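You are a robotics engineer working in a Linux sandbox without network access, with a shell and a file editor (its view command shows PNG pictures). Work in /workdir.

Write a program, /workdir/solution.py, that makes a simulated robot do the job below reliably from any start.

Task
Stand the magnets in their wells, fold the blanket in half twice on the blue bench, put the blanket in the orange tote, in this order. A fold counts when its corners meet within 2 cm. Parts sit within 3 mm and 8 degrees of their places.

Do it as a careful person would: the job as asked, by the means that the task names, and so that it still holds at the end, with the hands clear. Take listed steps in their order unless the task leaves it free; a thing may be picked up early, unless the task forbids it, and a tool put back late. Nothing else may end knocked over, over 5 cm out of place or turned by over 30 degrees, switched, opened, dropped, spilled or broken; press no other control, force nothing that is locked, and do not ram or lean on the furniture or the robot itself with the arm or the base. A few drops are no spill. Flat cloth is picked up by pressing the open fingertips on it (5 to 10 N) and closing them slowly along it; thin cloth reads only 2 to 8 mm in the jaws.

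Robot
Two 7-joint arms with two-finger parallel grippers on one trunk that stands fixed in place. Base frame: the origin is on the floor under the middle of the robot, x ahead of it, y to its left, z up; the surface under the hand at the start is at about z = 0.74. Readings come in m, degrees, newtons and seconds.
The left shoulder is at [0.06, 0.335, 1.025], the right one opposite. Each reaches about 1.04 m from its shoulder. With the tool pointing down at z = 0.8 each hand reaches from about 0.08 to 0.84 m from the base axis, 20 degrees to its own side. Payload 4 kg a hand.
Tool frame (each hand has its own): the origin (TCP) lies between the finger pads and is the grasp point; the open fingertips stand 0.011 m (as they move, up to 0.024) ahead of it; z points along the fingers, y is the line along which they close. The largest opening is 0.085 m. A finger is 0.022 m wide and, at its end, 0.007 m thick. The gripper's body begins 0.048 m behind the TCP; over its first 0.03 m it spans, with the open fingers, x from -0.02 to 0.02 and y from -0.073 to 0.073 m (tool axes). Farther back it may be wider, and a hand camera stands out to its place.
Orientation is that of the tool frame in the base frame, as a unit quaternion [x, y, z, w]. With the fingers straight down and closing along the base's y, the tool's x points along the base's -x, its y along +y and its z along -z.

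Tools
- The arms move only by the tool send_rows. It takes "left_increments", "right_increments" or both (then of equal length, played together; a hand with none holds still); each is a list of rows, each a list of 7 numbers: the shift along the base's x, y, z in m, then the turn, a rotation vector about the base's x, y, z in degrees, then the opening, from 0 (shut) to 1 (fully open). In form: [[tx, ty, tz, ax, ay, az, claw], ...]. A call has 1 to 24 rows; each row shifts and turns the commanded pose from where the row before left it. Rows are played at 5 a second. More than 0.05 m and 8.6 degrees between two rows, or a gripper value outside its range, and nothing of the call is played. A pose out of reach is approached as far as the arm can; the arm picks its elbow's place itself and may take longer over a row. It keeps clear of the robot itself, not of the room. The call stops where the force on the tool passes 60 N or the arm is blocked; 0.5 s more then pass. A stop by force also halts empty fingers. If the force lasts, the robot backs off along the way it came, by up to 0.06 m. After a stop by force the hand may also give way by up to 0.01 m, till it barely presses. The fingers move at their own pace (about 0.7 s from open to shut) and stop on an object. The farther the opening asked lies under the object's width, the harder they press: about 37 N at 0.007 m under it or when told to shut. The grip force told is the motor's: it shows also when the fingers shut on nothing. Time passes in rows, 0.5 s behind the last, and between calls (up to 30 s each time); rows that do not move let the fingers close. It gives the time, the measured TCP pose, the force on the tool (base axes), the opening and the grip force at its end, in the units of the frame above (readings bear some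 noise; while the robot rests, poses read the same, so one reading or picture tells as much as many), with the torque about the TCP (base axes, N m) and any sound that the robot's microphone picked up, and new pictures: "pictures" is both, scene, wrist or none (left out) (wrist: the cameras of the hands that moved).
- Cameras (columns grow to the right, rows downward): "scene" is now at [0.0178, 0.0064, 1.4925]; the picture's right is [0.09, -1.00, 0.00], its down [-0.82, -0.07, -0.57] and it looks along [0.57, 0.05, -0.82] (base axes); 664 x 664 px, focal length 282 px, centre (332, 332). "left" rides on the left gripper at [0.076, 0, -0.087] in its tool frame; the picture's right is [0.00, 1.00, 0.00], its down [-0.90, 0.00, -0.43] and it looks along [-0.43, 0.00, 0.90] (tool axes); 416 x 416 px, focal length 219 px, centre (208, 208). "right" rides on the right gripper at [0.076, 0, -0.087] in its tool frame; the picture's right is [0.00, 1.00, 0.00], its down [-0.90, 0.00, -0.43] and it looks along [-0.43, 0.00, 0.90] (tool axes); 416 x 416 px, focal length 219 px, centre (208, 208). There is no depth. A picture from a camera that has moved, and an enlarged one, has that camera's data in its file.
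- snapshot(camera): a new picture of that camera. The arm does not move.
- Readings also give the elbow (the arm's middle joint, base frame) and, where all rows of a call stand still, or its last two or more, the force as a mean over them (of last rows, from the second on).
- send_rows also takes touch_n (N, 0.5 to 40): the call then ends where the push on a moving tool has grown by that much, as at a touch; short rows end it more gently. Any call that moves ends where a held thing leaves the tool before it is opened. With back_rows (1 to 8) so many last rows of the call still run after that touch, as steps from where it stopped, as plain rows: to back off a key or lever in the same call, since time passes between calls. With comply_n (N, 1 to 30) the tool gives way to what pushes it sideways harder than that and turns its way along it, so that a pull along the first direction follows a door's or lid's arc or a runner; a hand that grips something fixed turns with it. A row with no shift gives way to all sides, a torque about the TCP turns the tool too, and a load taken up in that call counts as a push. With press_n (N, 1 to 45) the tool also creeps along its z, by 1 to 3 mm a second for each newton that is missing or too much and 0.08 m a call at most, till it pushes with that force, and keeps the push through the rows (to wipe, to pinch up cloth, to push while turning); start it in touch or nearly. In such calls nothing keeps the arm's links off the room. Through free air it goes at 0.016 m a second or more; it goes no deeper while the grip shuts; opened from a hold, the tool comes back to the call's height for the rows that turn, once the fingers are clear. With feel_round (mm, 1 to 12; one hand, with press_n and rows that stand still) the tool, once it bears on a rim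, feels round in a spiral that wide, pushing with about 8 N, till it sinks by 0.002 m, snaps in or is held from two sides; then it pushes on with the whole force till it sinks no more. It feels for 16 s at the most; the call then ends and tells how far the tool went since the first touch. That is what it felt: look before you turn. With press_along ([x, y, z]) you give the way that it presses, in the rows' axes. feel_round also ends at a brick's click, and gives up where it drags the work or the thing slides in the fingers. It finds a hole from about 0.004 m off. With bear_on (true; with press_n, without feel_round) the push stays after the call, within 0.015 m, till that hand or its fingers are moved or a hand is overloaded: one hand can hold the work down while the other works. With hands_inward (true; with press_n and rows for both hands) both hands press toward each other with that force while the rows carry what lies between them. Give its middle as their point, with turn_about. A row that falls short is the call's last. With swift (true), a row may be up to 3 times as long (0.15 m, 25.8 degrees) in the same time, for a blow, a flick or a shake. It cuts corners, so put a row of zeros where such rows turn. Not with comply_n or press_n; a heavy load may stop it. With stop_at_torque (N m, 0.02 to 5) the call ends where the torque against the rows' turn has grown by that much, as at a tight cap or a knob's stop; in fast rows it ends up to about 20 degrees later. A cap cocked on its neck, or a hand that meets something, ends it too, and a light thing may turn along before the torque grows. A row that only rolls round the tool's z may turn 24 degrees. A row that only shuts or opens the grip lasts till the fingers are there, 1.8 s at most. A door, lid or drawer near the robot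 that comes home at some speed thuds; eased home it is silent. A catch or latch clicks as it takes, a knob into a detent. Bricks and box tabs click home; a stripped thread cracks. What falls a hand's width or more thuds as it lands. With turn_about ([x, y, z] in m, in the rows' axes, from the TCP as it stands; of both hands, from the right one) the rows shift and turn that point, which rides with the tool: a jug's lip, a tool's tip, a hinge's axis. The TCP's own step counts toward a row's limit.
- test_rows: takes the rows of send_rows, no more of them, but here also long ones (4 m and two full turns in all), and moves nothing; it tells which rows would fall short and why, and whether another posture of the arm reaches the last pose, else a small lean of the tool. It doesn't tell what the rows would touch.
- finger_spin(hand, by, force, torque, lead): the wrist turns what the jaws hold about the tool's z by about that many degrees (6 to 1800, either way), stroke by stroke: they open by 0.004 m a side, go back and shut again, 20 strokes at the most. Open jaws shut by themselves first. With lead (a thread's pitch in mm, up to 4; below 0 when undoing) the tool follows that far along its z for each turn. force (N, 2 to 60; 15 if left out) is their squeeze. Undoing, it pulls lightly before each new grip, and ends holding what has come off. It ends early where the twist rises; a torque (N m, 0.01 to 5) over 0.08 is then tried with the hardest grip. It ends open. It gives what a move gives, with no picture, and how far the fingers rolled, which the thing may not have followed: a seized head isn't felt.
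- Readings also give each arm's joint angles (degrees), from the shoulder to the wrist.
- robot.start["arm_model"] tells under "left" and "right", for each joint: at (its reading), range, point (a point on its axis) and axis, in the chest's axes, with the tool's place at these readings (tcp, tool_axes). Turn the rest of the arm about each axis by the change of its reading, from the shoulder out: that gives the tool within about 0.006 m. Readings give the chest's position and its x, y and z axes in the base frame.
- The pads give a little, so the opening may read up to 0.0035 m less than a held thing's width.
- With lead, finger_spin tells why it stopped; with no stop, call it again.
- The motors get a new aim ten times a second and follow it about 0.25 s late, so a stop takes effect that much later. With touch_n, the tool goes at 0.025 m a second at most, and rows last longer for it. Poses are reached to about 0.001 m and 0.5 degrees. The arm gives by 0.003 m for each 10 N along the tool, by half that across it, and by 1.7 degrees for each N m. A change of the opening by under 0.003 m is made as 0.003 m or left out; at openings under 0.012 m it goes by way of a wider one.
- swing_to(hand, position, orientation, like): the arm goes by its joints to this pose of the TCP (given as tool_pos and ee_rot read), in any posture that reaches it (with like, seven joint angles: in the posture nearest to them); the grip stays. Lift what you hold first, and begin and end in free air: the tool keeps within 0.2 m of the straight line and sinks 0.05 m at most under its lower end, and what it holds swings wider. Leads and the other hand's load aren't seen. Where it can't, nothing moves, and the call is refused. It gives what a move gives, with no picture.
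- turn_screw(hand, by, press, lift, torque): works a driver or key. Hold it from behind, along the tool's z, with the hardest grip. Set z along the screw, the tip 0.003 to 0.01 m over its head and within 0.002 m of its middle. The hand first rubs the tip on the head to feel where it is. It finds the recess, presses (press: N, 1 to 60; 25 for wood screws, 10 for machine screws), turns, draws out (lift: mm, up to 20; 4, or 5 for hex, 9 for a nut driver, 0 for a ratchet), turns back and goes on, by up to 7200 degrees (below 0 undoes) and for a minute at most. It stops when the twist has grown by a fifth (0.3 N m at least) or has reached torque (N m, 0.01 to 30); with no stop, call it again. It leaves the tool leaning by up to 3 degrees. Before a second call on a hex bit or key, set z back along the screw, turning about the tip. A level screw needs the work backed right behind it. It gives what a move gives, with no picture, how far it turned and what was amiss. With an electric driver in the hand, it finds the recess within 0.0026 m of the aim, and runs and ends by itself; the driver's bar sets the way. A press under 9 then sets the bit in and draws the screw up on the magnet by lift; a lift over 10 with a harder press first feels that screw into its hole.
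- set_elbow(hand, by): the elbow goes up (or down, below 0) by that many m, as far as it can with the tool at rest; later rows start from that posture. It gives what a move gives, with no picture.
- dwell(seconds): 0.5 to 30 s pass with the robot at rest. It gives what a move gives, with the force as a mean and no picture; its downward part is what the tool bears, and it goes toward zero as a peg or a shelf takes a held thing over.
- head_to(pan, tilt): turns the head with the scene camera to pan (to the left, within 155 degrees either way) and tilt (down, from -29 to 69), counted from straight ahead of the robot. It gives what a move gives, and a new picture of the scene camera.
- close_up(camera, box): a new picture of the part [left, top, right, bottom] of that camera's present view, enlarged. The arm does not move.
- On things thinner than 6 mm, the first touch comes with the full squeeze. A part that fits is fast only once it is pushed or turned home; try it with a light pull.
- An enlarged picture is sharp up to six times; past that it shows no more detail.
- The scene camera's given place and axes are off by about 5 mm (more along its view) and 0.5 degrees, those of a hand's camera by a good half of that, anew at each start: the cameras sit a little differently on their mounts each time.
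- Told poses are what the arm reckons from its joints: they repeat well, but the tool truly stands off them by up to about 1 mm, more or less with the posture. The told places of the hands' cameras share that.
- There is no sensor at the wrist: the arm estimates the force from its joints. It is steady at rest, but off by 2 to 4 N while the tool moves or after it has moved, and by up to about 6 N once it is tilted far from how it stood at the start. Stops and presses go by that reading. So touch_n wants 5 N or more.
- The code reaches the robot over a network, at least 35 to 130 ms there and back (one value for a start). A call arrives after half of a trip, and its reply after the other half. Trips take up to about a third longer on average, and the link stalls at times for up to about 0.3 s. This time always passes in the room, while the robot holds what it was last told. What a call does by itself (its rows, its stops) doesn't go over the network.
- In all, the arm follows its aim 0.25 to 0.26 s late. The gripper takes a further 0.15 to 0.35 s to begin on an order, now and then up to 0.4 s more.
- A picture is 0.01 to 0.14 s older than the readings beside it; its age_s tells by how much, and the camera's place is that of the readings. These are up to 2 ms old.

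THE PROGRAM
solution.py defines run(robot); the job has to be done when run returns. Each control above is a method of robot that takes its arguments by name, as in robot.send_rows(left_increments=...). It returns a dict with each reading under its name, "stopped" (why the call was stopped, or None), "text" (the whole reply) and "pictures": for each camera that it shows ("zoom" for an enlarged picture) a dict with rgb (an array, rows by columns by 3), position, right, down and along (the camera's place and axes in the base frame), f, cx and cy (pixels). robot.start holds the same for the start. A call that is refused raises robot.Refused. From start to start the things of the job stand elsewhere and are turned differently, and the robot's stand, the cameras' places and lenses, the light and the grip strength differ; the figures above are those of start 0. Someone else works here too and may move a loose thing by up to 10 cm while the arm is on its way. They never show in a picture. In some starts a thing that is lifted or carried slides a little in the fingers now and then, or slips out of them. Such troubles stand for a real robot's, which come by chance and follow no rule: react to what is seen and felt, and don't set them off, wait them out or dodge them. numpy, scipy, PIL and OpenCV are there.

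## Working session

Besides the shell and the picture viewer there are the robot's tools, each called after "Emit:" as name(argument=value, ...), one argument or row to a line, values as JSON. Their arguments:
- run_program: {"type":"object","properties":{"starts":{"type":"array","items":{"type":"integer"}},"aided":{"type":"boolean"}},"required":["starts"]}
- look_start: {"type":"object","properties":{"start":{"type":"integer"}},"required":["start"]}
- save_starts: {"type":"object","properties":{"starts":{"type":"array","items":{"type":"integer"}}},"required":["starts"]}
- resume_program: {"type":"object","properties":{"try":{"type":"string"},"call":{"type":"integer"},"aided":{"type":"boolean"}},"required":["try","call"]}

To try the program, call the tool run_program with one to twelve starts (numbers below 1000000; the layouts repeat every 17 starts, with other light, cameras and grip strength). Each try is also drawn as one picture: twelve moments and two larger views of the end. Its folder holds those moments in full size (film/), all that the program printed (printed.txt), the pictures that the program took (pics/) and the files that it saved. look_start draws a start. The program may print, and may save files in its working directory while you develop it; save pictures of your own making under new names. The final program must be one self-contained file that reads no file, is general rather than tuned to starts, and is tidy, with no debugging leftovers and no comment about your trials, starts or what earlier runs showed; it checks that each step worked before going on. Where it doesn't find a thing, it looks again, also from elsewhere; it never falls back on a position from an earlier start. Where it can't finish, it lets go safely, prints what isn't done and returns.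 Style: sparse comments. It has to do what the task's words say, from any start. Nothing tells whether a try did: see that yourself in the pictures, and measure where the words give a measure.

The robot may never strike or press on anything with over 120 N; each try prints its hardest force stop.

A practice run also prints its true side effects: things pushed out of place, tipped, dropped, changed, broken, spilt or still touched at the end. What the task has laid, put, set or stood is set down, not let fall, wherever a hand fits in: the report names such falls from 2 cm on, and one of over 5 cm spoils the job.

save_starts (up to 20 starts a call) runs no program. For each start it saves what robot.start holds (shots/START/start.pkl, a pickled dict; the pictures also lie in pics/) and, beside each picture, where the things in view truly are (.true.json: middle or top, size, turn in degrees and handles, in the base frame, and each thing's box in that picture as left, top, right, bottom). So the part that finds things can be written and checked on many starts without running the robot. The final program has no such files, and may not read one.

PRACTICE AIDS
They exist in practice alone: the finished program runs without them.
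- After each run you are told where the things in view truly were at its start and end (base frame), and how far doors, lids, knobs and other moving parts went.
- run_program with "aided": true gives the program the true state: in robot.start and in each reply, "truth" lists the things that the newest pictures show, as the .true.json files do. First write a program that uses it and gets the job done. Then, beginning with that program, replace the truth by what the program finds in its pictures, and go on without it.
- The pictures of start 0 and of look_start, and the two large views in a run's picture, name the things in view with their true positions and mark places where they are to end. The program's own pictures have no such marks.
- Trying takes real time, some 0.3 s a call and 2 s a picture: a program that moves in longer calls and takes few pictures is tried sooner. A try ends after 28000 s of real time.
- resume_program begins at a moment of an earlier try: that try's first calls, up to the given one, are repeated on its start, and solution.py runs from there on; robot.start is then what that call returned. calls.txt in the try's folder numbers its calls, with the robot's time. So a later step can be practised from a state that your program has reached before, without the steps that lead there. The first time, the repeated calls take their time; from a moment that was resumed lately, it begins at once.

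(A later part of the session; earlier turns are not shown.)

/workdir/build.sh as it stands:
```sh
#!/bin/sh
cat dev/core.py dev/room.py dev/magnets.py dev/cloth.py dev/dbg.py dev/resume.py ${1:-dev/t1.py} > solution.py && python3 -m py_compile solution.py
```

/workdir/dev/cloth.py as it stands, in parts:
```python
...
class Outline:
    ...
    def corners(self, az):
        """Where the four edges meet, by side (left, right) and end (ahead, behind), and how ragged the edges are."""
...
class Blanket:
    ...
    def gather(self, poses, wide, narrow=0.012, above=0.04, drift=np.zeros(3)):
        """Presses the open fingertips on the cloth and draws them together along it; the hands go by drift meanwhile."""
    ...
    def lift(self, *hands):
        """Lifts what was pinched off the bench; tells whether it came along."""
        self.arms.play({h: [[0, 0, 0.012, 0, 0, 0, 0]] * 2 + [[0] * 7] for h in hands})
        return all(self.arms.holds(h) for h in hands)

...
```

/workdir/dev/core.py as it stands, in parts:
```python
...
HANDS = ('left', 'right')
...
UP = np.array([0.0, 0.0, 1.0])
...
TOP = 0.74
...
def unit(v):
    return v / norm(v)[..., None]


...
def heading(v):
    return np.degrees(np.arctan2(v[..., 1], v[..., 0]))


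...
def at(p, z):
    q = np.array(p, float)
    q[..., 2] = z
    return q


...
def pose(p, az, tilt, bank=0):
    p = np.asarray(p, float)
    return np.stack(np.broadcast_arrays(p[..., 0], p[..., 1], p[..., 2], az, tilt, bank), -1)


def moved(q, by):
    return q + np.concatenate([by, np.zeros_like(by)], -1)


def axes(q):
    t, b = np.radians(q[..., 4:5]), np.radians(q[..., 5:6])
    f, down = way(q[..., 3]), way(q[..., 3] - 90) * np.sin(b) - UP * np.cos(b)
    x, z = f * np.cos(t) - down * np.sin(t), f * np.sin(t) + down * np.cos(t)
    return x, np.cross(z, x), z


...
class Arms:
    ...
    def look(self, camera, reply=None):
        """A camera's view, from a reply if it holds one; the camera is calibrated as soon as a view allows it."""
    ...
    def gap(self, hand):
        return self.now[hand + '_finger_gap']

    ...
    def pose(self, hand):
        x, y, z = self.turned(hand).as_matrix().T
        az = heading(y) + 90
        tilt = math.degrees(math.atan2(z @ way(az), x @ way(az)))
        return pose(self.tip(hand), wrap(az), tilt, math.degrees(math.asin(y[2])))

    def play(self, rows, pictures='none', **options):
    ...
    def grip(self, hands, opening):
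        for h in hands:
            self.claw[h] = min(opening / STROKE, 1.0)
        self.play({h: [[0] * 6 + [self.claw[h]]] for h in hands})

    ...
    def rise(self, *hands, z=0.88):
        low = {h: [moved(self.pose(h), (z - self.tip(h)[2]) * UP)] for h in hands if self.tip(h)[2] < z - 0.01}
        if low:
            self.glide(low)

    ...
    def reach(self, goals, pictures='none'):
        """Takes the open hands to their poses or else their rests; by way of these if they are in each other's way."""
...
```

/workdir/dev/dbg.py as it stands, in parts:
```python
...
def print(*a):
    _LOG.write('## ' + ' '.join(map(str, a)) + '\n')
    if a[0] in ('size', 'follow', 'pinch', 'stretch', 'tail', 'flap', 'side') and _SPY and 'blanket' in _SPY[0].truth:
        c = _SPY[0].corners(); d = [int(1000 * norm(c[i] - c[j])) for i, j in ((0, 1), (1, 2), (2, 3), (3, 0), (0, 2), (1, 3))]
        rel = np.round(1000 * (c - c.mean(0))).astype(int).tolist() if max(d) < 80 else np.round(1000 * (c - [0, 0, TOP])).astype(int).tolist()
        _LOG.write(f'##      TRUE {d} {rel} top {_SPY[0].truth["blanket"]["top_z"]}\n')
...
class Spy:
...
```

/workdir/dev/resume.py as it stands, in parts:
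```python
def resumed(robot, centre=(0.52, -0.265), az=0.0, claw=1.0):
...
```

View /workdir/v/a.png

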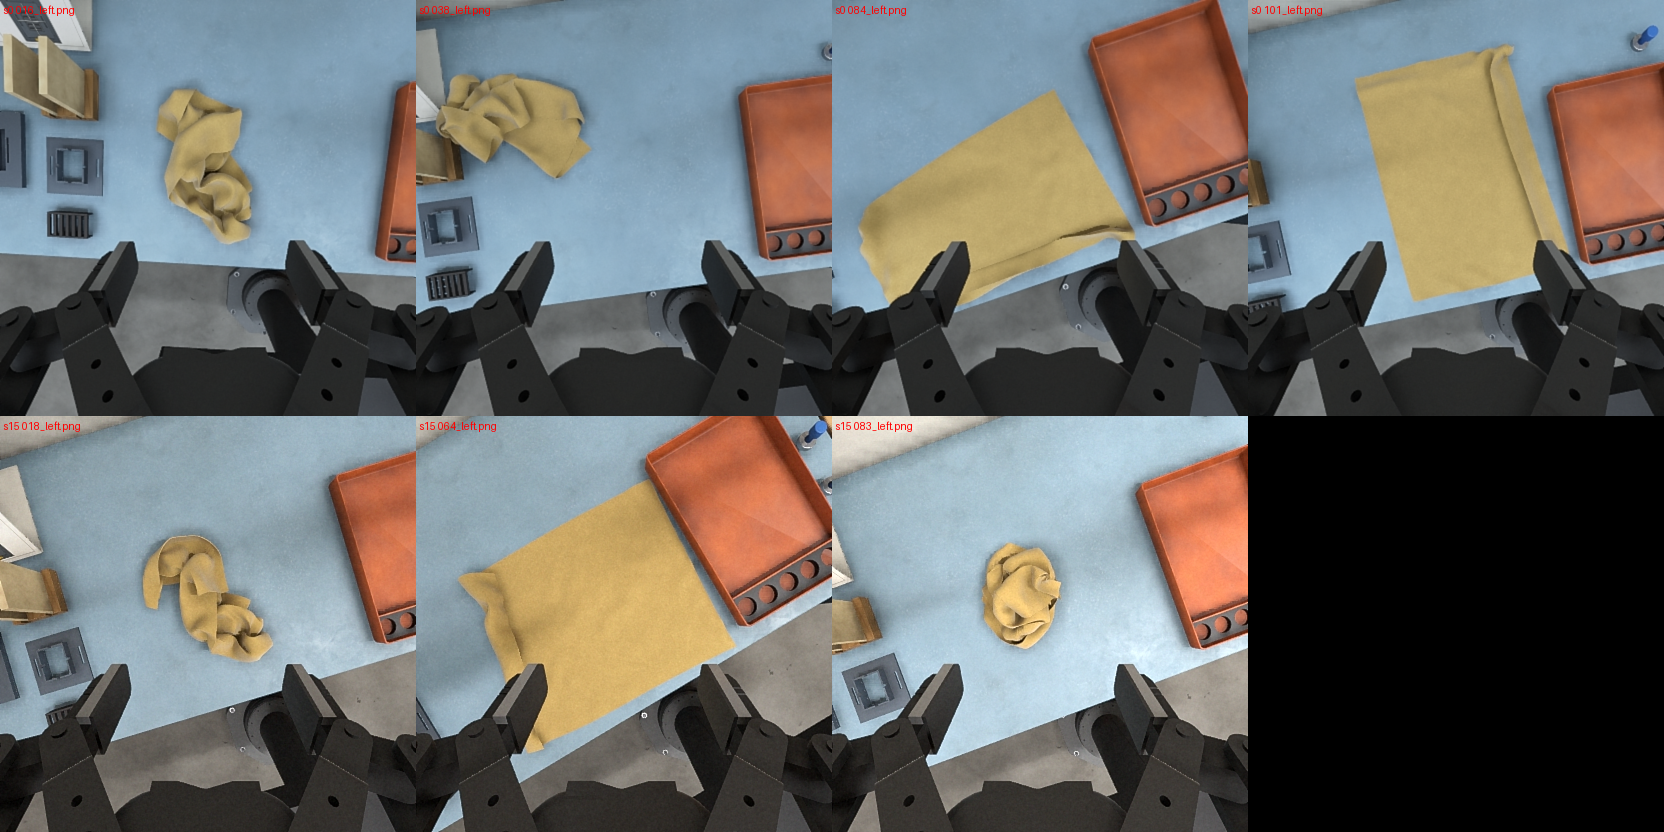

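```bash
cd /workdir && sed -n 26,64p runs/062_start0/log.txt | cut -c1-330; echo; grep -n -A30 'STAGE edge 117' runs/062_start15/log.txt | cut -c1-330
```

```text
[13] send_rows reach<view_at<inspect t=29.9 real=43 right+left | l [0.5407 0.3637 1.0701] F[-1.4, 1.4, -1.0] gap 0.0852 g0.0 q[-6  8 -2 93  0 59  0] | r [ 0.5578 -0.2925  1.0603] F[0.5, -0.8, -0.4] gap 0.0852 g0.0 q[-1  8 -6 97  1 50  0]
## shift left None [1.0136 1.     0.9717]
[14] send_rows reach<take_any<unfold t=32.4 real=47  | l [0.4896 0.3003 0.8598] F[0.8, -1.9, -1.3] gap 0.0852 g0.0 q[  0  22  -4 114   2  34  -1]
[15] send_rows gather<pinch<take_any t=34.4 real=54  | l [0.4899 0.3006 0.7439] F[-0.1, 1.4, -0.9] gap 0.0584 g0.2 q[  2  37  -2 121   4  12  -3]
     c [[0.454, 0.329, 0.741], [0.58, 0.3, 0.741], [0.656, 0.43, 0.741], [0.667, 0.32, 0.741]] open 0.26 top 0.797
[16] send_rows gather<pinch<take_any t=35.8 real=66  | l [0.4902 0.3009 0.7373] F[-2.6, 1.0, 10.0] gap 0.0592 g2.9 q[  3  38  -1 121   4  11  -3]
     c [[0.455, 0.329, 0.741], [0.58, 0.3, 0.741], [0.656, 0.43, 0.741], [0.667, 0.32, 0.741]] open 0.26 top 0.796
[17] send_rows gather<pinch<take_any t=39.9 real=101  | l [0.4914 0.3017 0.7422] F[-0.4, 2.1, 8.6] gap 0.01 g2.0 q[  3  37  -1 121   4  12  -3]
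     c [[0.455, 0.323, 0.741], [0.582, 0.297, 0.741], [0.656, 0.43, 0.741], [0.667, 0.32, 0.741]] open 0.27 top 0.796
## pinch [(0.01, 8.6)]
##      TRUE [129, 152, 110, 212, 227, 88] [[455, 323, 1], [582, 297, 1], [656, 430, 1], [667, 320, 1]] top 0.796
[18] send_rows grip<pinch<take_any t=45.5 real=143  | l [0.4915 0.3018 0.7422] F[0.0, 2.4, 8.3] gap 0.004 g13.3 q[  3  37  -1 121   4  12  -3]
     c [[0.46, 0.323, 0.743], [0.583, 0.297, 0.741], [0.656, 0.43, 0.741], [0.667, 0.32, 0.741]] open 0.26 top 0.795
[19] send_rows lift<pinch<take_any t=46.7 real=151  | l [0.4894 0.3009 0.7619] F[-0.6, 1.7, -0.2] gap 0.0036 g13.5 q[  2  34  -2 120   4  15  -3]
     c [[0.455, 0.318, 0.753], [0.583, 0.296, 0.741], [0.656, 0.431, 0.741], [0.667, 0.32, 0.741]] open 0.27 top 0.808
[20] send_rows take_tail<hold_diagonal<hold_long_edge t=52.1 real=183  | l [0.488  0.1015 1.3595] F[-1.7, 3.3, -0.6] gap 0.0036 g12.3 q[ 16   7 -16  46   3  92  -2]
     c [[0.463, 0.104, 1.327], [0.472, 0.062, 1.202], [0.563, 0.105, 0.934], [0.486, 0.082, 0.996]] open 0.08 top 1.404
[21] send_rows take_tail<hold_diagonal<hold_long_edge t=56.9 real=205  | l [0.8383 0.4572 1.0095] F[-0.4, 0.1, -0.2] gap 0.0036 g12.4 q[-9 38  1 73 -3 24  4]
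     c [[0.822, 0.446, 0.974], [0.845, 0.404, 0.861], [0.722, 0.321, 0.741], [0.765, 0.33, 0.75]] open 0.17 top 1.051
[22] send_rows view_from<peek<take_tail t=60.5 real=223 right | r [0.563  0.1774 0.9559] F[0.5, -1.0, 0.3] gap 0.0852 g0.0 q[ 35  36 -16  81  19  29 -14]
     c [[0.822, 0.446, 0.975], [0.845, 0.404, 0.862], [0.722, 0.321, 0.741], [0.765, 0.328, 0.75]] open 0.17 top 1.052
## shift right [ 0.0013  0.0012 -0.0008] [0.9938 1.     1.0116]
## tail (0.198745699134776, -0.010761858762349462) 30.410595877875153 True
##      TRUE [122, 191, 44, 260, 283, 157] [[822, 446, 235], [845, 404, 122], [722, 321, 1], [765, 328, 10]] top 1.052
[23] send_rows gather<pinch<pinch_end t=63.6 real=245  | r [0.7249 0.3472 0.7924] F[0.2, 0.1, -0.7] gap 0.0444 g0.0 q[ 45  87 -17   5  18  49   0]
     > right hand out of reach, approached as far as the arm can: row 9 (row 9: joint 4 at its end (1 is at the shoulder); short by 0.014 m and 0.0 degrees)
     c [[0.822, 0.446, 0.975], [0.845, 0.405, 0.862], [0.722, 0.321, 0.741], [0.765, 0.328, 0.75]] open 0.17 top 1.052
## SETBACK a hand did not get to its place 63.6 glide<gather<pinch<pinch_end<take_tail<hold_diagonal<hold_long_edge<unfold<run
[24] snapshot look<_run_code<_run_module_as_main t=None real=247 scene
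     c [[0.822, 0.446, 0.975], [0.845, 0.404, 0.862], [0.722, 0.321, 0.741], [0.765, 0.328, 0.75]] open 0.17 top 1.052
[25] send_rows grip<withdraw<put_down t=65.3 real=254  | r [0.7248 0.3473 0.7926] F[0.3, -0.2, -0.5] gap 0.0852 g0.1 q[ 45  86 -17   5  18  49   0]
[26] send_rows rise<withdraw<put_down t=67.1 real=263  | r [0.7228 0.3459 0.845 ] F[0.6, 0.9, 0.0] gap 0.0852 g0.0 q[ 45  84 -14   2  14  54   0]
     > right hand out of reach, approached as far as the arm can: row 3 (row 3: joint 4 at its end (1 is at the shoulder); short by 0.012 m and 0.0 degrees)
     c [[0.822, 0.446, 0.975], [0.845, 0.405, 0.862], [0.722, 0.321, 0.741], [0.765, 0.328, 0.75]] open 0.17 top 1.052
[27] send_rows grip<put_down<_run_code t=68.9 real=273  | l [0.8386 0.4572 1.0099] F[-0.8, 1.1, -0.1] gap 0.0852 g0.0 q[-9 38  1 73 -3 24  4] | r [0.7229 0.3458 0.8449] F[0.7, 0.9, -0.1] gap 0.0852 g0.0 q[ 45  84 -14   2  14  54   0]
     c [[0.784, 0.497, 0.763], [0.901, 0.538, 0.757], [0.722, 0.321, 0.741], [0.772, 0.328, 0.756]] open 0.26 top 0.812
[28] send_rows rise<put_down<_run_code t=70.7 real=276  | r [0.7213 0.3446 0.8796] F[0.9, 0.0, -0.2] gap 0.0852 g0.1 q[ 45  81 -11   2  11  56   0]
     c [[0.784, 0.497, 0.764], [0.901, 0.54, 0.756], [0.722, 0.321, 0.741], [0.772, 0.328, 0.756]] open 0.26 top 0.812
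[29] send_rows reach<view_at<inspect t=75.3 real=280 right+left | l [0.5708 0.2683 1.0707] F[-2.8, 1.7, -0.5] gap 0.0852 g0.1 q[ 2  9 -5 93  1 52  0] | r [ 0.5591 -0.2918  1.0605] F[0.7, -0.2, -2.0] gap 0.0852 g0.1 q[ 6  8  2 97 -1 51  2]

95:## STAGE edge 117.4
96-[44] send_rows follow<lay_roughly<unfold t=121.0 real=375  | l [0.8594 0.272  1.0844] F[1.7, -1.8, 2.8] gap 0.0027 g25.3 q[ -6  39 -14  58  -1  40  14] | r [ 0.8601 -0.0901  1.0849] F[0.0, 1.0, 1.7] gap 0.002 g25.2 q[ 14  40  -6  58  12  32 -10]
97-     c [[0.85, -0.098, 0.757], [0.824, -0.09, 1.076], [0.826, 0.28, 1.095], [0.929, 0.208, 0.838]] open 0.13 top 1.116
98-## follow [0.0027, 0.002]
99-##      TRUE [320, 370, 286, 326, 507, 395] [[850, -98, 17], [824, -90, 336], [826, 280, 355], [929, 208, 98]] top 1.116
100-[45] send_rows follow<lay_roughly<unfold t=125.7 real=386  | l [0.4735 0.2671 0.7754] F[1.0, -1.3, 0.0] gap 0.0027 g25.7 q[  5  41  -9 100  12  50   9] | r [ 0.4743 -0.0891  0.7751] F[-1.5, 0.6, 0.9] gap 0.002 g25.6 q[ 23  47 -12  85  10  59  -8]
101-     c [[0.772, -0.148, 0.741], [0.449, -0.093, 0.801], [0.464, 0.272, 0.809], [0.768, 0.188, 0.748]] open 0.74 top 0.809
102-## follow [0.0027, 0.002]
103-##      TRUE [333, 365, 321, 336, 525, 428] [[772, -148, 1], [449, -93, 61], [464, 272, 69], [768, 188, 8]] top 0.809
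104-[46] send_rows grip<let_go<lay_roughly t=127.1 real=390  | l [0.4736 0.2673 0.7758] F[0.9, -1.1, 0.0] gap 0.058 g0.1 q[  5  41  -9 100  12  50   9] | r [ 0.474  -0.0895  0.7749] F[-1.7, 0.8, 1.1] gap 0.058 g0.0 q[ 23  47 -12  86  10  58  -8]
105-     c [[0.772, -0.148, 0.741], [0.417, -0.127, 0.741], [0.441, 0.276, 0.75], [0.767, 0.189, 0.748]] open 0.85 top 0.775
106-[47] send_rows rise<let_go<lay_roughly t=128.6 real=391  | l [0.4741 0.2668 0.84  ] F[0.8, -1.0, 0.2] gap 0.058 g0.1 q[  4  34 -10  97  10  59  10] | r [ 0.4738 -0.089   0.8409] F[-1.0, 0.4, -0.8] gap 0.058 g0.1 q[ 22  42 -14  82  10  67  -8]
107-[48] send_rows reach<view_at<inspect t=131.7 real=394 right+left | l [0.5433 0.0447 1.0199] F[0.4, -0.5, 2.3] gap 0.0848 g0.0 q[ 19  18 -16  92   8  46  -6] | r [ 0.5589 -0.3778  1.0599] F[-1.7, 1.5, -0.3] gap 0.0853 g0.0 q[-10   8  -4  97   0  50   1]
108-## shift left None [0.9427 1.     1.032 ]
109-## side 0.3488266239898619 -4.102637341806229 [0.2654406035254517, 0.2748406923518168]
110-##      TRUE [355, 403, 337, 337, 537, 471] [[772, -148, 1], [417, -127, 1], [441, 276, 10], [767, 189, 8]] top 0.775
111-## spreading [(11.6, -7.342548087344824, 1), (31.2, 0.15745191265517633, -1), (9.6, 0.15745191265517633, 1)]
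112-[49] send_rows reach<spread<unfold t=135.6 real=398  | l [ 0.7429 -0.1174  0.8102] F[0.2, -2.4, 2.4] gap 0.0848 g0.1 q[ 42  64   6  46  16  46 -44] | r [ 0.4464 -0.0931  0.8093] F[-0.7, -1.3, 1.2] gap 0.0853 g0.1 q[ 45  29   4 120  36  21 -79]
113-[50] send_rows gather<spread<unfold t=137.1 real=400  | l [ 0.7457 -0.1228  0.7676] F[-1.3, 0.0, 16.8] gap 0.0456 g2.2 q[ 42  67   7  49  16  39 -47] | r [ 0.4471 -0.0939  0.749 ] F[-1.0, 1.2, 1.4] gap 0.0444 g0.1 q[ 52  38  15 122  40   8 -86]
114-     c [[0.772, -0.149, 0.741], [0.417, -0.127, 0.741], [0.441, 0.276, 0.75], [0.767, 0.189, 0.748]] open 0.85 top 0.775
115-[51] send_rows gather<spread<unfold t=138.5 real=402  | l [ 0.7455 -0.1194  0.768 ] F[2.1, 0.1, 9.8] gap 0.0444 g1.0 q[ 42  67   7  48  16  40 -47] | r [ 0.4476 -0.0941  0.7436] F[-0.4, 0.1, 6.5] gap 0.0448 g0.5 q[ 53  39  16 122  40   7 -86]
116-[52] send_rows gather<spread<unfold t=141.2 real=407  | l [ 0.7434 -0.1183  0.7522] F[0.3, -2.8, 1.5] gap 0.0116 g0.2 q[ 43  69   8  48  16  40 -48] | r [ 0.4484 -0.0934  0.7459] F[-2.6, -0.4, 8.0] gap 0.0104 g0.3 q[ 54  39  16 122  40   7 -86]
117-     c [[0.774, -0.15, 0.741], [0.421, -0.11, 0.741], [0.427, 0.265, 0.75], [0.765, 0.203, 0.747]] open 0.87 top 0.757
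118-## pinch [(0.0116, 1.5), (0.0104, 8.0)]
119-##      TRUE [355, 375, 343, 353, 541, 465] [[774, -150, 1], [421, -110, 1], [427, 265, 10], [765, 203, 7]] top 0.757
120-[53] send_rows grip<spread<unfold t=146.8 real=416  | l [ 0.7431 -0.1174  0.7519] F[1.4, -1.8, 0.4] gap 0.0 g20.5 q[ 43  69   8  48  16  40 -48] | r [ 0.4479 -0.0932  0.7457] F[-1.3, -0.9, 8.8] gap 0.0032 g5.0 q[ 54  39  16 123  40   7 -86]
121-     c [[0.774, -0.15, 0.741], [0.421, -0.108, 0.741], [0.427, 0.265, 0.751], [0.765, 0.203, 0.747]] open 0.86 top 0.757
122-[54] send_rows lift<take_along<spread t=147.9 real=420  | l [ 0.7431 -0.1174  0.7755] F[2.2, -1.6, 1.6] gap 0.0 g21.4 q[ 43  67   7  47  16  42 -47] | r [ 0.4476 -0.094   0.7675] F[0.4, 2.2, 1.0] gap 0.0027 g4.8 q[ 51  35  12 122  39  11 -84]
123-     c [[0.773, -0.15, 0.741], [0.421, -0.098, 0.747], [0.426, 0.264, 0.75], [0.764, 0.202, 0.747]] open 0.85 top 0.779
124-## SETBACK could not pinch the crease 147.9 take_along<spread<unfold<run
125-[55] snapshot look<_run_code<_run_module_as_main t=None real=421 scene
```

```bash
cd /workdir && sed -n '/stretch 0.568/,$p' runs/062_start2/log.txt | cut -c1-300 | head -90
```

```text
## stretch 0.5680411391166146
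##      TRUE [327, 441, 271, 436, 601, 187] [[596, -16, 222], [669, 215, 1], [609, 585, 235], [699, 383, 78]] top 0.982
[31] send_rows follow<take_flap<hold_long_edge t=86.1 real=304  | l [0.3466 0.5618 1.0598] F[0.2, 0.2, 0.9] gap 0.0032 g5.7 q[-75  10 -21  93 -16  80 101] | r [0.3523 0.0092 1.0587] F[0.9, 1.7, -0.7] gap 0.0036 g6.3 q[ 40   9 -16  92  10  66 -28]
     c [[0.319, -0.011, 1.068], [0.351, 0.207, 0.808], [0.328, 0.58, 1.068], [0.415, 0.385, 0.905]] open 0.16 top 1.079
## follow [0.0032, 0.0036]
##      TRUE [340, 455, 268, 438, 591, 212] [[319, -11, 328], [351, 207, 68], [328, 580, 328], [415, 385, 165]] top 1.079
[32] send_rows follow<take_flap<hold_long_edge t=91.5 real=318  | l [0.6975 0.5621 0.8296] F[-0.5, -0.7, 1.7] gap 0.0036 g6.7 q[-29  55 -14  57   7  61  33] | r [0.7017 0.0138 0.8295] F[0.4, 0.6, 0.1] gap 0.0036 g5.9 q[ 22  53 -12  63  12  45  -5]
     c [[0.668, -0.006, 0.835], [0.526, 0.219, 0.741], [0.674, 0.57, 0.842], [0.624, 0.39, 0.744]] open 0.33 top 0.85
## follow [0.0036, 0.0036]
##      TRUE [282, 394, 210, 408, 576, 197] [[668, -6, 95], [526, 219, 1], [674, 570, 102], [624, 390, 4]] top 0.85
[33] send_rows grip<take_flap<hold_long_edge t=93.2 real=327  | r [0.7016 0.0131 0.8298] F[1.3, -1.6, -0.2] gap 0.0851 g0.1 q[ 22  53 -12  64  12  45  -5]
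     c [[0.744, 0.052, 0.75], [0.529, 0.23, 0.741], [0.673, 0.57, 0.843], [0.612, 0.406, 0.744]] open 0.37 top 0.845
[34] send_rows rise<peek<take_flap t=94.2 real=330  | r [0.7015 0.0129 0.8396] F[0.9, -1.5, -1.7] gap 0.0851 g0.1 q[ 22  52 -12  63  12  46  -5]
[35] send_rows view_from<peek<take_flap t=97.0 real=339 right | r [0.4764 0.2046 0.9699] F[0.3, -1.3, -2.1] gap 0.0851 g0.1 q[ 42  36 -17  73  15  48  -9]
## shift right None [0.9399 1.     1.0217]
## flap [(array([ 0.119, -0.057]), True, 0.372), (array([ 0.119, -0.057]), True, 0.372), (array([ 0.121, -0.056]), True, 0.371), (array([ 0.119, -0.057]), True, 0.372), (array([ 0.12 , -0.056]), True, 0.372)]
##      TRUE [279, 383, 201, 377, 531, 194] [[744, 52, 10], [529, 230, 1], [673, 570, 103], [612, 406, 4]] top 0.845
[36] send_rows gather<pinch<pinch_end t=99.4 real=348  | r [0.5686 0.2407 0.7486] F[1.8, -1.5, -0.3] gap 0.0435 g0.1 q[ 54  62   2  61  17  35 -39]
     c [[0.744, 0.052, 0.75], [0.529, 0.23, 0.741], [0.674, 0.57, 0.843], [0.612, 0.406, 0.744]] open 0.37 top 0.845
[37] send_rows gather<pinch<pinch_end t=101.3 real=355  | r [0.5701 0.2425 0.7447] F[0.1, -3.1, 7.2] gap 0.0435 g1.0 q[ 54  62   2  61  17  34 -39]
     c [[0.744, 0.052, 0.75], [0.53, 0.232, 0.741], [0.673, 0.57, 0.843], [0.612, 0.406, 0.744]] open 0.37 top 0.845
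[38] send_rows gather<pinch<pinch_end t=104.0 real=361  | r [0.5694 0.2447 0.7467] F[0.6, -1.8, 8.1] gap 0.012 g1.6 q[ 54  62   2  61  17  34 -39]
     c [[0.735, 0.052, 0.747], [0.53, 0.24, 0.741], [0.673, 0.57, 0.843], [0.604, 0.404, 0.744]] open 0.36 top 0.845
## pinch [(0.012, 8.1)]
##      TRUE [278, 373, 205, 375, 530, 179] [[735, 52, 7], [530, 240, 1], [673, 570, 103], [604, 404, 4]] top 0.845
[39] send_rows grip<pinch<pinch_end t=109.6 real=372  | r [0.5714 0.2428 0.7466] F[0.0, -2.9, 8.6] gap 0.0015 g2.5 q[ 53  62   2  61  17  34 -39]
     c [[0.734, 0.052, 0.747], [0.532, 0.24, 0.747], [0.673, 0.57, 0.843], [0.604, 0.404, 0.744]] open 0.36 top 0.845
[40] send_rows lift<pinch<pinch_end t=110.8 real=375  | r [0.5687 0.2404 0.7615] F[-0.3, -1.5, -1.4] gap 0.0011 g2.4 q[ 54  61   2  61  17  36 -38]
     c [[0.734, 0.052, 0.747], [0.528, 0.23, 0.752], [0.673, 0.57, 0.843], [0.604, 0.404, 0.744]] open 0.37 top 0.845
[41] send_rows carry<hold_long_edge<unfold t=114.0 real=384  | l [0.613  0.5156 1.1203] F[0.9, 0.7, 1.3] gap 0.0032 g5.6 q[-45  29 -27  59  -7  79  52] | r [0.6157 0.162  1.1203] F[0.7, -0.7, -1.8] gap 0.0011 g2.3 q[ 44  32  -3  59  15  52 -22]
     c [[0.586, 0.133, 0.773], [0.575, 0.154, 1.117], [0.59, 0.53, 1.126], [0.712, 0.5, 0.864]] open 0.16 top 1.134
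[42] send_rows stretch<hold_long_edge<unfold t=116.1 real=390  | l [0.6127 0.5584 1.1196] F[-0.9, 0.0, 0.7] gap 0.0032 g5.1 q[-47  32 -26  53  -7  83  56] | r [0.6166 0.1201 1.1195] F[1.3, -0.3, 0.0] gap 0.0004 g0.1 q[ 40  28  -4  66  13  48 -19]
     > stopped in row 5 (right hand): the held thing left the tool; the commanded pose is now the measured one
     c [[0.589, 0.405, 0.766], [0.577, 0.472, 0.757], [0.59, 0.573, 1.126], [0.644, 0.58, 0.839]] open 0.13 top 1.133
## stretch 0.4382979721935968
##      TRUE [68, 382, 292, 197, 397, 151] [[589, 405, 26], [577, 472, 17], [590, 573, 386], [644, 580, 99]] top 1.133
## SETBACK the blanket slipped out 116.1 check_hold<stretch<hold_long_edge<unfold<run
[43] snapshot look<_run_code<_run_module_as_main t=None real=392 scene
     c [[0.585, 0.42, 0.764], [0.575, 0.49, 0.757], [0.59, 0.573, 1.126], [0.649, 0.584, 0.838]] open 0.12 top 1.133
[44] send_rows grip<withdraw<put_down t=118.0 real=395  | r [0.6164 0.1201 1.12  ] F[1.2, -0.5, -0.2] gap 0.0847 g0.1 q[ 40  28  -4  66  13  48 -19]
     c [[0.588, 0.417, 0.76], [0.575, 0.489, 0.757], [0.59, 0.573, 1.126], [0.653, 0.54, 0.831]] open 0.09 top 1.133
[45] send_rows withdraw<put_down<_run_code t=121.2 real=401  | r [ 0.5582 -0.2918  1.0599] F[0.4, -0.9, -0.3] gap 0.0847 g0.1 q[ 9  7  6 97 -2 50  2]
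     c [[0.588, 0.417, 0.76], [0.575, 0.489, 0.757], [0.59, 0.573, 1.126], [0.649, 0.538, 0.83]] open 0.09 top 1.133
[46] send_rows put_down<_run_code<_run_module_as_main t=126.6 real=415  | l [0.6592 0.2876 0.9217] F[0.6, 0.4, 1.6] gap 0.0032 g5.3 q[-10  29 -20  96  19  31 -15]
     c [[0.653, 0.288, 0.741], [0.69, 0.335, 0.741], [0.632, 0.291, 0.928], [0.692, 0.33, 0.762]] open 0.13 top 0.934
[47] send_rows put_down<_run_code<_run_module_as_main t=127.9 real=419  | l [0.6594 0.2876 0.7999] F[1.4, 0.7, 1.2] gap 0.0032 g5.5 q[ -5  42 -14  96  22  24 -18]
     c [[0.653, 0.287, 0.741], [0.69, 0.335, 0.741], [0.633, 0.291, 0.809], [0.692, 0.329, 0.762]] open 0.13 top 0.825
[48] send_rows grip<put_down<_run_code t=129.9 real=425  | l [0.6592 0.2876 0.7998] F[1.5, 0.7, 1.0] gap 0.0847 g0.1 q[ -5  42 -14  96  22  24 -18] | r [ 0.5582 -0.2914  1.0595] F[-0.4, -1.5, -0.8] gap 0.0847 g0.1 q[ 9  7  6 97 -2 50  2]
     c [[0.653, 0.287, 0.741], [0.691, 0.335, 0.741], [0.622, 0.283, 0.802], [0.692, 0.329, 0.764]] open 0.13 top 0.835
[49] send_rows rise<put_down<_run_code t=131.5 real=428  | l [0.6595 0.2883 0.8802] F[1.2, 0.0, -0.4] gap 0.0847 g0.3 q[ -9  35 -20  92  21  36 -16]
     c [[0.653, 0.287, 0.741], [0.691, 0.335, 0.741], [0.615, 0.295, 0.788], [0.692, 0.33, 0.763]] open 0.14 top 0.834
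[50] send_rows reach<view_at<inspect t=133.7 real=431 left | l [0.5796 0.2936 1.07  ] F[0.9, 0.5, 0.6] gap 0.0847 g0.1 q[-18  12 -27  92   8  53  -6]
[51] send_rows reach<take_any<unfold t=136.2 real=433  | l [0.7232 0.3405 0.8592] F[-0.1, 1.9, 1.3] gap 0.0847 g0.1 q[-11  44 -18  79  19  40 -13]
[52] send_rows gather<pinch<take_any t=137.9 real=436  | l [0.7231 0.34   0.747 ] F[1.2, 0.8, 2.6] gap 0.058 g0.6 q[ -8  53 -13  84  22  26 -16]
     c [[0.653, 0.287, 0.741], [0.691, 0.334, 0.741], [0.614, 0.297, 0.79], [0.693, 0.324, 0.749]] open 0.13 top 0.831
[53] send_rows gather<pinch<take_any t=139.3 real=440  | l [0.7236 0.3394 0.7443] F[0.4, 0.2, 7.3] gap 0.0587 g1.2 q[ -8  53 -12  84  22  25 -17]
     c [[0.652, 0.287, 0.741], [0.691, 0.334, 0.741], [0.614, 0.297, 0.791], [0.693, 0.324, 0.749]] open 0.13 top 0.831
[54] send_rows gather<pinch<take_any t=144.0 real=453  | l [0.7245 0.3398 0.7495] F[0.5, 1.0, 7.2] gap 0.0116 g0.8 q[ -8  52 -12  84  22  24 -16]
     c [[0.652, 0.287, 0.741], [0.689, 0.34, 0.741], [0.619, 0.306, 0.791], [0.691, 0.34, 0.747]] open 0.13 top 0.83
## pinch [(0.0116, 7.2)]
##      TRUE [64, 92, 90, 66, 62, 6] [[652, 287, 1], [689, 340, 1], [619, 306, 51], [691, 340, 7]] top 0.83
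[55] send_rows grip<pinch<take_any t=149.5 real=467  | l [0.725  0.3391 0.7494] F[1.2, -0.2, 6.9] gap 0.0065 g11.4 q[ -8  52 -13  84  22  25 -16]
     c [[0.651, 0.287, 0.741], [0.689, 0.34, 0.741], [0.619, 0.306, 0.791], [0.691, 0.339, 0.747]] open 0.13 top 0.83
[56] send_rows lift<pinch<take_any t=151.2 real=472  | l [0.7224 0.3393 0.7687] F[0.1, 0.7, 0.9] gap 0.0015 g23.5 q[ -8  50 -13  84  22  28 -16]
     c [[0.642, 0.288, 0.741], [0.683, 0.343, 0.741], [0.608, 0.309, 0.789], [0.682, 0.345, 0.747]] open 0.13 top 0.83
[57] send_rows take_tail<hold_diagonal<hold_long_edge t=156.6 real=487  | l [0.4962 0.143  1.3609] F[0.5, 0.8, 0.8] gap 0.0015 g24.0 q[ -6   6 -36  48   6  92  -2]
     c [[0.524, 0.11, 0.997], [0.466, 0.236, 1.163], [0.449, 0.174, 1.113], [0.521, 0.211, 1.12]] open 0.1 top 1.362
[58] send_rows take_tail<hold_diagonal<hold_long_edge t=157.6 real=490  | l [0.4964 0.1432 1.3606] F[0.5, 0.9, 0.8] gap 0.0015 g23.4 q[ -6   6 -36  48   6  92  -2]
     c [[0.507, 0.103, 0.997], [0.463, 0.235, 1.162], [0.443, 0.175, 1.114], [0.517, 0.208, 1.118]] open 0.1 top 1.362
[59] send_rows take_tail<hold_diagonal<hold_long_edge t=162.4 real=503  | l [0.9272 0.3961 1.0093] F[0.5, -0.5, 1.4] gap 0.0015 g23.9 q[-10  47 -11  65  23  15 -17]
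     c [[0.843, 0.3, 0.749], [0.844, 0.444, 0.805], [0.86, 0.375, 0.759], [0.869, 0.441, 0.749]] open 0.11 top 1.005
[60] send_rows view_from<peek<take_tail t=165.9 real=511 right | r [0.6001 0.18   0.9564] F[0.9, -1.7, -0.2] gap 0.0847 g0.0 q[39 39 -8 74 10 32 -7]
     c [[0.843, 0.3, 0.749], [0.844, 0.445, 0.805], [0.859, 0.375, 0.759], [0.869, 0.441, 0.749]] open 0.11 top 1.005
## shift right None [0.9399 1.     1.0217]
## tail (0.26567019475766607, -0.048198327550346934) -1.6356833733624612 False
##      TRUE [155, 85, 67, 143, 77, 61] [[843, 300, 9], [844, 445, 65], [859, 375, 19], [869, 441, 9]] top 1.005
[61] send_rows gather<pinch<pinch_end t=168.7 real=518  | r [0.782  0.2675 0.8476] F[-0.5, -1.8, -0.3] gap 0.0448 g0.0 q[ 38  83 -12   1   7  57   7]
     > right hand out of reach, approached as far as the arm can: row 7 (row 7: joint 4 at its end (1 is at the shoulder); short by 0.008 m and 0.0 degrees)
     c [[0.843, 0.3, 0.749], [0.844, 0.445, 0.805], [0.859, 0.376, 0.759], [0.87, 0.441, 0.749]] open 0.11 top 1.005
## SETBACK a hand did not get to its place 168.7 glide<gather<pinch<pinch_end<take_tail<hold_diagonal<hold_long_edge<unfold<run
[62] snapshot look<_run_code<_run_module_as_main t=None real=520 scene
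```

```bash
cd /workdir && python3 - <<'E'
import re,glob
for d in sorted(glob.glob('runs/061_start*')+glob.glob('runs/062_start*')+glob.glob('runs/05[79]_start*')):
    out=[];pt=None;prev=None
    for l in open(d+'/log.txt'):
        m=re.match(r'\[(\d+)\] (\w+) (\S+) t=([\d.]+)',l)
        if not m: continue
        t=float(m[4])
        if m[3].startswith('lift<') :
            g=re.findall(r'\| (\w) .*?gap ([\d.-]+) g([\d.]+)',l); g0=re.findall(r'\| (\w) .*?gap ([\d.-]+) g([\d.]+)',prev[0])
            out.append(m[3].split('<')[-1][:8]+'(%.1fs)'%prev[1]+','.join('%s %.1f/%.0f>%.1f/%.0f'%(a[0],1000*float(b[1]),float(b[2]),1000*float(a[1]),float(a[2])) for a,b in zip(g,g0)))
        prev=(l,t-(pt or 0)); pt=t
    if out: print(d[5:],' | '.join(out))
E
```

```text
057_start1 _run_mod(2.2s)l 4.4/31>4.4/30,r 15.3/28>15.3/27
061_start0 take_any(5.6s)l 2.8/8>2.8/8 | pinch_en(5.6s)r 3.2/8>3.2/8 | pinch_en(5.6s)l 2.8/5>2.4/5 | pinch_en(5.6s)r 2.8/9>2.4/8 | pinch_en(5.6s)l 4.0/9>2.8/4 | pinch_en(5.6s)r 3.2/10>2.8/8 | pinch_en(5.6s)l 1.6/5>0.0/0 | pinch_en(5.6s)l 3.6/8>2.8/4 | pinch_en(5.6s)l 2.4/9>2.4/9
061_start1 take_any(5.5s)l 4.1/8>3.7/8 | pinch_en(5.6s)r 3.7/9>3.1/8 | pinch_en(1.1s)l 6.5/18>6.1/18 | pinch_en(5.6s)r 2.7/7>2.4/6 | pinch_en(5.5s)l 4.1/10>2.7/6 | pinch_en(5.6s)l 3.1/7>3.1/7 | pinch_en(5.5s)r 2.7/9>2.4/8 | pinch_en(5.5s)l 3.7/8>2.7/6
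061_start12 take_any(1.2s)l 6.8/26>6.8/25 | pinch_en(5.6s)r 3.2/6>2.9/5 | pinch_en(1.7s)l 8.5/32>6.8/25 | pinch_en(5.6s)r 3.2/8>2.9/7 | pinch_en(5.6s)l 2.3/9>2.3/8
061_start13 take_any(5.5s)l 2.8/9>2.8/9 | pinch_en(5.5s)r 4.3/14>4.3/13 | pinch_en(5.6s)l 3.1/6>1.9/41 | pinch_en(5.5s)r 4.0/13>3.7/12 | pinch_en(1.7s)r 4.3/41>4.3/41 | pinch_en(5.6s)l 2.5/12>1.9/11 | pinch_en(5.6s)r 2.8/6>2.8/6
061_start14 take_any(5.6s)l 3.1/9>3.1/8 | pinch_en(5.6s)r 2.7/5>2.7/4 | pinch_en(5.6s)l 2.7/6>2.7/5 | pinch_en(5.6s)r 2.7/6>2.4/6 | pinch_en(5.7s)r 4.8/8>2.7/3
061_start15 take_any(5.6s)l 4.4/7>4.4/6 | pinch_en(5.5s)r 3.2/9>3.2/8 | pinch_en(5.6s)l 2.4/4>2.4/4 | pinch_en(5.6s)r 3.2/6>3.2/6 | pinch_en(5.6s)l 3.2/6>3.2/5 | pinch_en(1.6s)r 0.0/21>0.0/21 | pinch_en(5.6s)r 2.7/8>2.4/7 | pinch_en(5.6s)l 3.6/9>2.7/7
061_start2 take_any(5.6s)l 0.8/1>0.0/0 | take_any(1.6s)l 3.6/24>3.6/23 | pinch_en(5.7s)r 2.9/10>2.9/10 | pinch_en(1.7s)l 7.6/14>4.7/6 | pinch_en(5.5s)r 2.9/5>2.9/5 | pinch_en(5.6s)l 2.9/9>2.9/9 | pinch_en(5.6s)r 2.5/8>2.5/9 | pinch_en(1.7s)l 11.2/24>10.8/24
061_start3 take_any(5.6s)l 4.0/8>4.0/8 | pinch_en(5.6s)r 4.0/6>2.1/29 | pinch_en(2.0s)l 3.6/11>3.2/11 | pinch_en(1.8s)r 2.5/29>2.5/28 | pinch_en(5.6s)l 2.9/6>2.9/6 | pinch_en(5.6s)l 2.5/7>2.5/7 | pinch_en(5.6s)r 3.2/5>2.9/4 | pinch_en(1.6s)l 4.0/28>4.0/28
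061_start4 take_any(5.6s)r 3.6/7>2.8/6 | pinch_en(5.6s)l 3.6/7>3.6/7 | pinch_en(5.6s)r 4.0/10>3.6/10 | pinch_en(5.5s)l 2.8/3>2.8/3 | pinch_en(5.5s)r 3.6/7>2.8/4 | pinch_en(5.6s)r 2.8/7>2.8/7
061_start5 take_any(1.2s)l 11.7/19>11.7/19 | pinch_en(1.6s)r 3.3/20>3.3/20 | pinch_en(5.6s)l 2.0/1>0.0/17 | pinch_en(5.6s)l 2.9/4>2.4/2 | pinch_en(5.6s)r 3.3/9>2.9/9 | pinch_en(1.4s)l 7.3/17>5.9/14 | pinch_en(5.6s)r 4.4/6>3.5/4 | pinch_en(5.6s)r 4.4/6>3.5/4
061_start7 take_any(5.6s)r 4.5/11>4.5/11 | pinch_en(5.6s)l 3.2/10>3.2/9 | pinch_en(1.3s)r 5.5/22>3.2/16 | pinch_en(5.6s)l 1.3/2>0.8/0 | pinch_en(5.6s)l 2.5/6>2.5/6 | pinch_en(5.6s)r 2.5/12>2.5/12 | pinch_en(5.5s)r 2.5/8>2.5/8 | pinch_en(5.5s)l 2.7/7>2.7/7
061_start9 take_any(5.6s)r 3.3/10>3.3/10 | pinch_en(5.6s)l 2.7/15>2.7/14 | pinch_en(2.0s)r 3.9/43>3.9/43 | pinch_en(1.6s)l 3.6/43>3.6/43 | pinch_en(5.6s)r 2.7/6>2.7/5 | pinch_en(5.6s)l 4.5/11>3.9/8 | pinch_en(5.6s)r 3.6/12>3.6/12 | pinch_en(5.6s)l 2.4/7>2.4/5
062_start0 take_any(5.6s)l 4.0/13>3.6/14 | take_any(5.7s)l 3.2/12>3.2/11 | pinch_en(5.6s)r 2.8/5>2.8/5 | pinch_en(5.6s)r 4.4/10>2.8/5 | spread(5.6s)l 2.4/10>2.4/10,r 3.2/37>3.2/37
062_start15 take_any(5.5s)l 3.6/8>3.6/8 | pinch_en(5.5s)r 2.7/6>2.7/6 | pinch_en(5.5s)r 2.7/5>2.7/5 | spread(5.6s)l 0.0/20>0.0/21,r 3.2/5>2.7/5 | take_any(1.3s)l 6.4/16>4.8/25 | pinch_en(5.5s)r 3.2/5>3.2/5 | pinch_en(5.6s)l 4.0/6>2.7/3 | pinch_en(5.6s)r 2.7/4>2.7/3
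062_start2 take_any(5.5s)l 3.6/7>3.2/5 | pinch_en(5.6s)r 3.2/6>3.2/5 | pinch_en(5.6s)r 1.5/2>1.1/2 | take_any(5.5s)l 6.5/11>1.5/24
```

```bash
cd /workdir && cat dev/t20.py; cat > dev/t29.py <<'E'

def run(robot):
    robot = Spy(robot)
    try:
        arms, bench = resumed(robot)
        b = Blanket(arms, bench, 0.0275)
        arms.reach({}, 'both')
        c = robot.corners(); mid = c.mean(0)
        def pts(far):
            cs = sorted(c, key=lambda p: p[0])[2:] if far else sorted(c, key=lambda p: p[0])[:2]
            cs = sorted(cs, key=lambda p: -p[1])
            out = {}
            for h, p in zip(HANDS, cs):
                inward = unit(np.sign(at(mid - p, 0)))
                az = heading(inward) + 180 * far
                tilt = 10 if h == 'left' else 35
                q = pose(at(p, TOP) + 0.031 * inward, az, tilt)
                out[h] = moved(q, 0.011 * at(axes(q)[0], 0))
            return out
        def report(name, t0):
            print('RESULT', name, round(arms.now['time'] - t0, 1), [(arms.gap(h), arms.now[h + '_grasp_force']) for h in HANDS])
        for name, far in (('A', 0), ('C', 1)):
            g = pts(far)
            arms.reach({h: moved(q, 0.07 * UP) for h, q in g.items()})
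            b.gather(g, 0.044); t0 = arms.now['time']
            if name == 'A':
                arms.play({h: [[0, 0, 0.003, 0, 0, 0, arms.claw[h]]] for h in HANDS})
                arms.grip(HANDS, 0)
            else:
                for h in HANDS: arms.claw[h] = 0
                arms.play({h: [[0, 0, 0.003, 0, 0, 0, 0], [0] * 7] for h in HANDS})
            report(name, t0)
            b.lift(*HANDS); report(name + ' lifted', t0)
            arms.look('left'); arms.look('right')
            arms.grip(HANDS, 0.05); arms.rise(*HANDS, z=0.82)
    except Exception:
        print(_tb.format_exc())
E
./build.sh dev/t29.py
```

```text
def run(robot):
    robot = Spy(robot)
    try:
        arms, bench = resumed(robot, claw=1.0)
        b = Blanket(arms, bench, 0.0275)
        arms.rise(*HANDS)
        corners = b.measure(Frame(np.array([0.56, 0.08, TOP]), 0.0), LONG, SHORT)
        corners[:, 1] = corners[:, 0] + LONG * unit(corners[:, 1] - corners[:, 0])
        b.fold_and_store(corners)
    except Exception:
        print(_tb.format_exc())
        arms.look('scene')
```

Emit:
resume_program(
  try="024_start1",
  call=92,
  aided=true,
)

```text
start 1: the program ran to its end; ended at 292 s after 2 calls; force stops 0; side effects: none; picture: runs/063_start1/film.png
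truly, at the start (base frame, m): magnet middle [0.575, -0.422, 0.757], turned 58.0 degrees; magnet middle [0.352, -0.42, 0.757], turned 84.0 degrees; magnet middle [0.464, -0.437, 0.757], turned -59.0 degrees; magnet middle [0.646, -0.451, 0.757], turned -143.0 degrees; magnet middle [0.78, -0.303, 0.757], turned -150.0 degrees; blanket middle [0.621, 0.149, 0.76], its own corners [[0.463, 0.176, 0.741], [0.582, 0.106, 0.741], [0.682, 0.225, 0.746], [0.626, 0.102, 0.741]], 23% lying open; blue bench top [0.625, 0.234, 0.74], turned 90.0 degrees; orange tote top [0.548, -0.265, 0.744], turned -90.0 degrees; spool washer middle [0.56, -0.585, 0.745], turned -90.0 degrees; small wire spool middle [0.45, -0.628, 0.769], turned -90.0 degrees; tote middle [0.52, -0.265, 0.756], turned -90.0 degrees; brake disc middle [0.56, -0.66, 0.745], turned -90.0 degrees; brake spring middle [0.61, -0.725, 0.75], turned -90.0 degrees; wing nut middle [0.61, -0.795, 0.75], turned -90.0 degrees
truly, at the end (base frame, m): magnet middle [0.352, -0.42, 0.757], turned 84.0 degrees; magnet middle [0.646, -0.451, 0.757], turned -143.0 degrees; magnet middle [0.78, -0.303, 0.757], turned -150.0 degrees; blanket middle [0.563, 0.064, 0.741], its own corners [[0.335, -0.123, 0.741], [0.327, 0.223, 0.741], [0.792, 0.247, 0.741], [0.807, -0.102, 0.741]], 99% lying open; blue bench top [0.625, 0.234, 0.74], turned 90.0 degrees; orange tote top [0.548, -0.265, 0.744], turned -90.0 degrees; tote middle [0.52, -0.265, 0.756], turned -90.0 degrees; fire grate middle [0.38, 0.5, 0.752], turned 0.0 degrees; flue top middle [0.5, 0.497, 0.75], turned -90.0 degrees; firebrick liner middle [0.64, 0.474, 0.803], turned -90.0 degrees; liner comb middle [0.64, 0.5, 0.752], turned -90.0 degrees; firebrick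 liner middle [0.64, 0.526, 0.803], turned -90.0 degrees
```

```bash
cd /workdir; grep -v '^     c' runs/063_start1/log.txt | cut -c1-260
```

```text
## rough [(2.7, 'left', 7.5), (0.1, 'right', 0.0)]
[1] send_rows reach<_run_code<_run_module_as_main t=287.4 real=8 scene+right+left | l [0.5251 0.5159 1.06  ] F[1.1, -0.6, -0.9] gap 0.0853 g0.0 q[-19   8   4  97  -2  51   2] | r [ 0.5591 -0.3208  1.0606] F[-0.7, 0.6, -1.2] gap 0.0853 g0.0 q[ 4  8  4 97 -2 51 
[2] send_rows reach<_run_code<_run_module_as_main t=291.6 real=13  | l [0.3697 0.2191 0.8298] F[0.9, 0.5, 0.9] gap 0.0853 g0.1 q[  4  16 -14 134  -2  20  26] | r [ 0.3971 -0.1346  0.853 ] F[2.6, 0.7, 0.9] gap 0.0853 g0.1 q[-24  30 -63 145 -54 -26  67]
     > right hand out of reach, approached as far as the arm can: row 11 (row 11: joint 4 at its end (1 is at the shoulder); short by 0.036 m and 4.0 degrees)
## Traceback (most recent call last):
  File "solution.py", line 1515, in run
    arms.reach({h: moved(q, 0.07 * UP) for h, q in g.items()})
    ~~~~~~~~~~^^^^^^^^^^^^^^^^^^^^^^^^^^^^^^^^^^^^^^^^^^^^^^^^
  File "solution.py", line 464, in reach
    return self.glide({h: [goals[h]] for h in moving or HANDS}, pictures=pictures)
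           ~~~~~~~~~~^^^^^^^^^^^^^^^^^^^^^^^^^^^^^^^^^^^^^^^^^^^^^^^^^^^^^^^^^^^^^
  File "solution.py", line 406, in glide
    raise Setback('a hand did not get to its place')
<run_path>.Setback: a hand did not get to its place
```

```bash
cd /workdir && sed -i "s/tilt = 10 if h == 'left' else 35/tilt = (20 if h == 'left' else 35) if far else 0/" dev/t29.py && ./build.sh dev/t29.py
```

```text
(no output)
```

Emit:
resume_program(
  try="024_start1",
  call=92,
  aided=true,
)

```text
start 1: the program ran to its end; ended at 324 s after 22 calls; force stops 0; side effects: none; picture: runs/064_start1/film.png
truly, at the start (base frame, m): magnet middle [0.575, -0.422, 0.757], turned 58.0 degrees; magnet middle [0.352, -0.42, 0.757], turned 84.0 degrees; magnet middle [0.464, -0.437, 0.757], turned -59.0 degrees; magnet middle [0.646, -0.451, 0.757], turned -143.0 degrees; magnet middle [0.78, -0.303, 0.757], turned -150.0 degrees; blanket middle [0.621, 0.149, 0.76], its own corners [[0.463, 0.176, 0.741], [0.582, 0.106, 0.741], [0.682, 0.225, 0.746], [0.626, 0.102, 0.741]], 23% lying open; blue bench top [0.625, 0.234, 0.74], turned 90.0 degrees; orange tote top [0.548, -0.265, 0.744], turned -90.0 degrees; spool washer middle [0.56, -0.585, 0.745], turned -90.0 degrees; small wire spool middle [0.45, -0.628, 0.769], turned -90.0 degrees; tote middle [0.52, -0.265, 0.756], turned -90.0 degrees; brake disc middle [0.56, -0.66, 0.745], turned -90.0 degrees; brake spring middle [0.61, -0.725, 0.75], turned -90.0 degrees; wing nut middle [0.61, -0.795, 0.75], turned -90.0 degrees
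truly, at the end (base frame, m): magnet middle [0.575, -0.422, 0.757], turned 58.0 degrees; magnet middle [0.464, -0.437, 0.757], turned -59.0 degrees; magnet middle [0.646, -0.451, 0.757], turned -143.0 degrees; magnet middle [0.78, -0.303, 0.757], turned -150.0 degrees; blanket middle [0.561, 0.061, 0.742], its own corners [[0.337, -0.129, 0.747], [0.326, 0.217, 0.741], [0.788, 0.246, 0.742], [0.809, -0.099, 0.741]], 97% lying open; blue bench top [0.625, 0.234, 0.74], turned 90.0 degrees; firebrick liner middle [0.64, 0.474, 0.803], turned -90.0 degrees; liner comb middle [0.64, 0.5, 0.752], turned -90.0 degrees; tote middle [0.52, -0.265, 0.756], turned -90.0 degrees; flue top middle [0.5, 0.497, 0.75], turned -90.0 degrees
```

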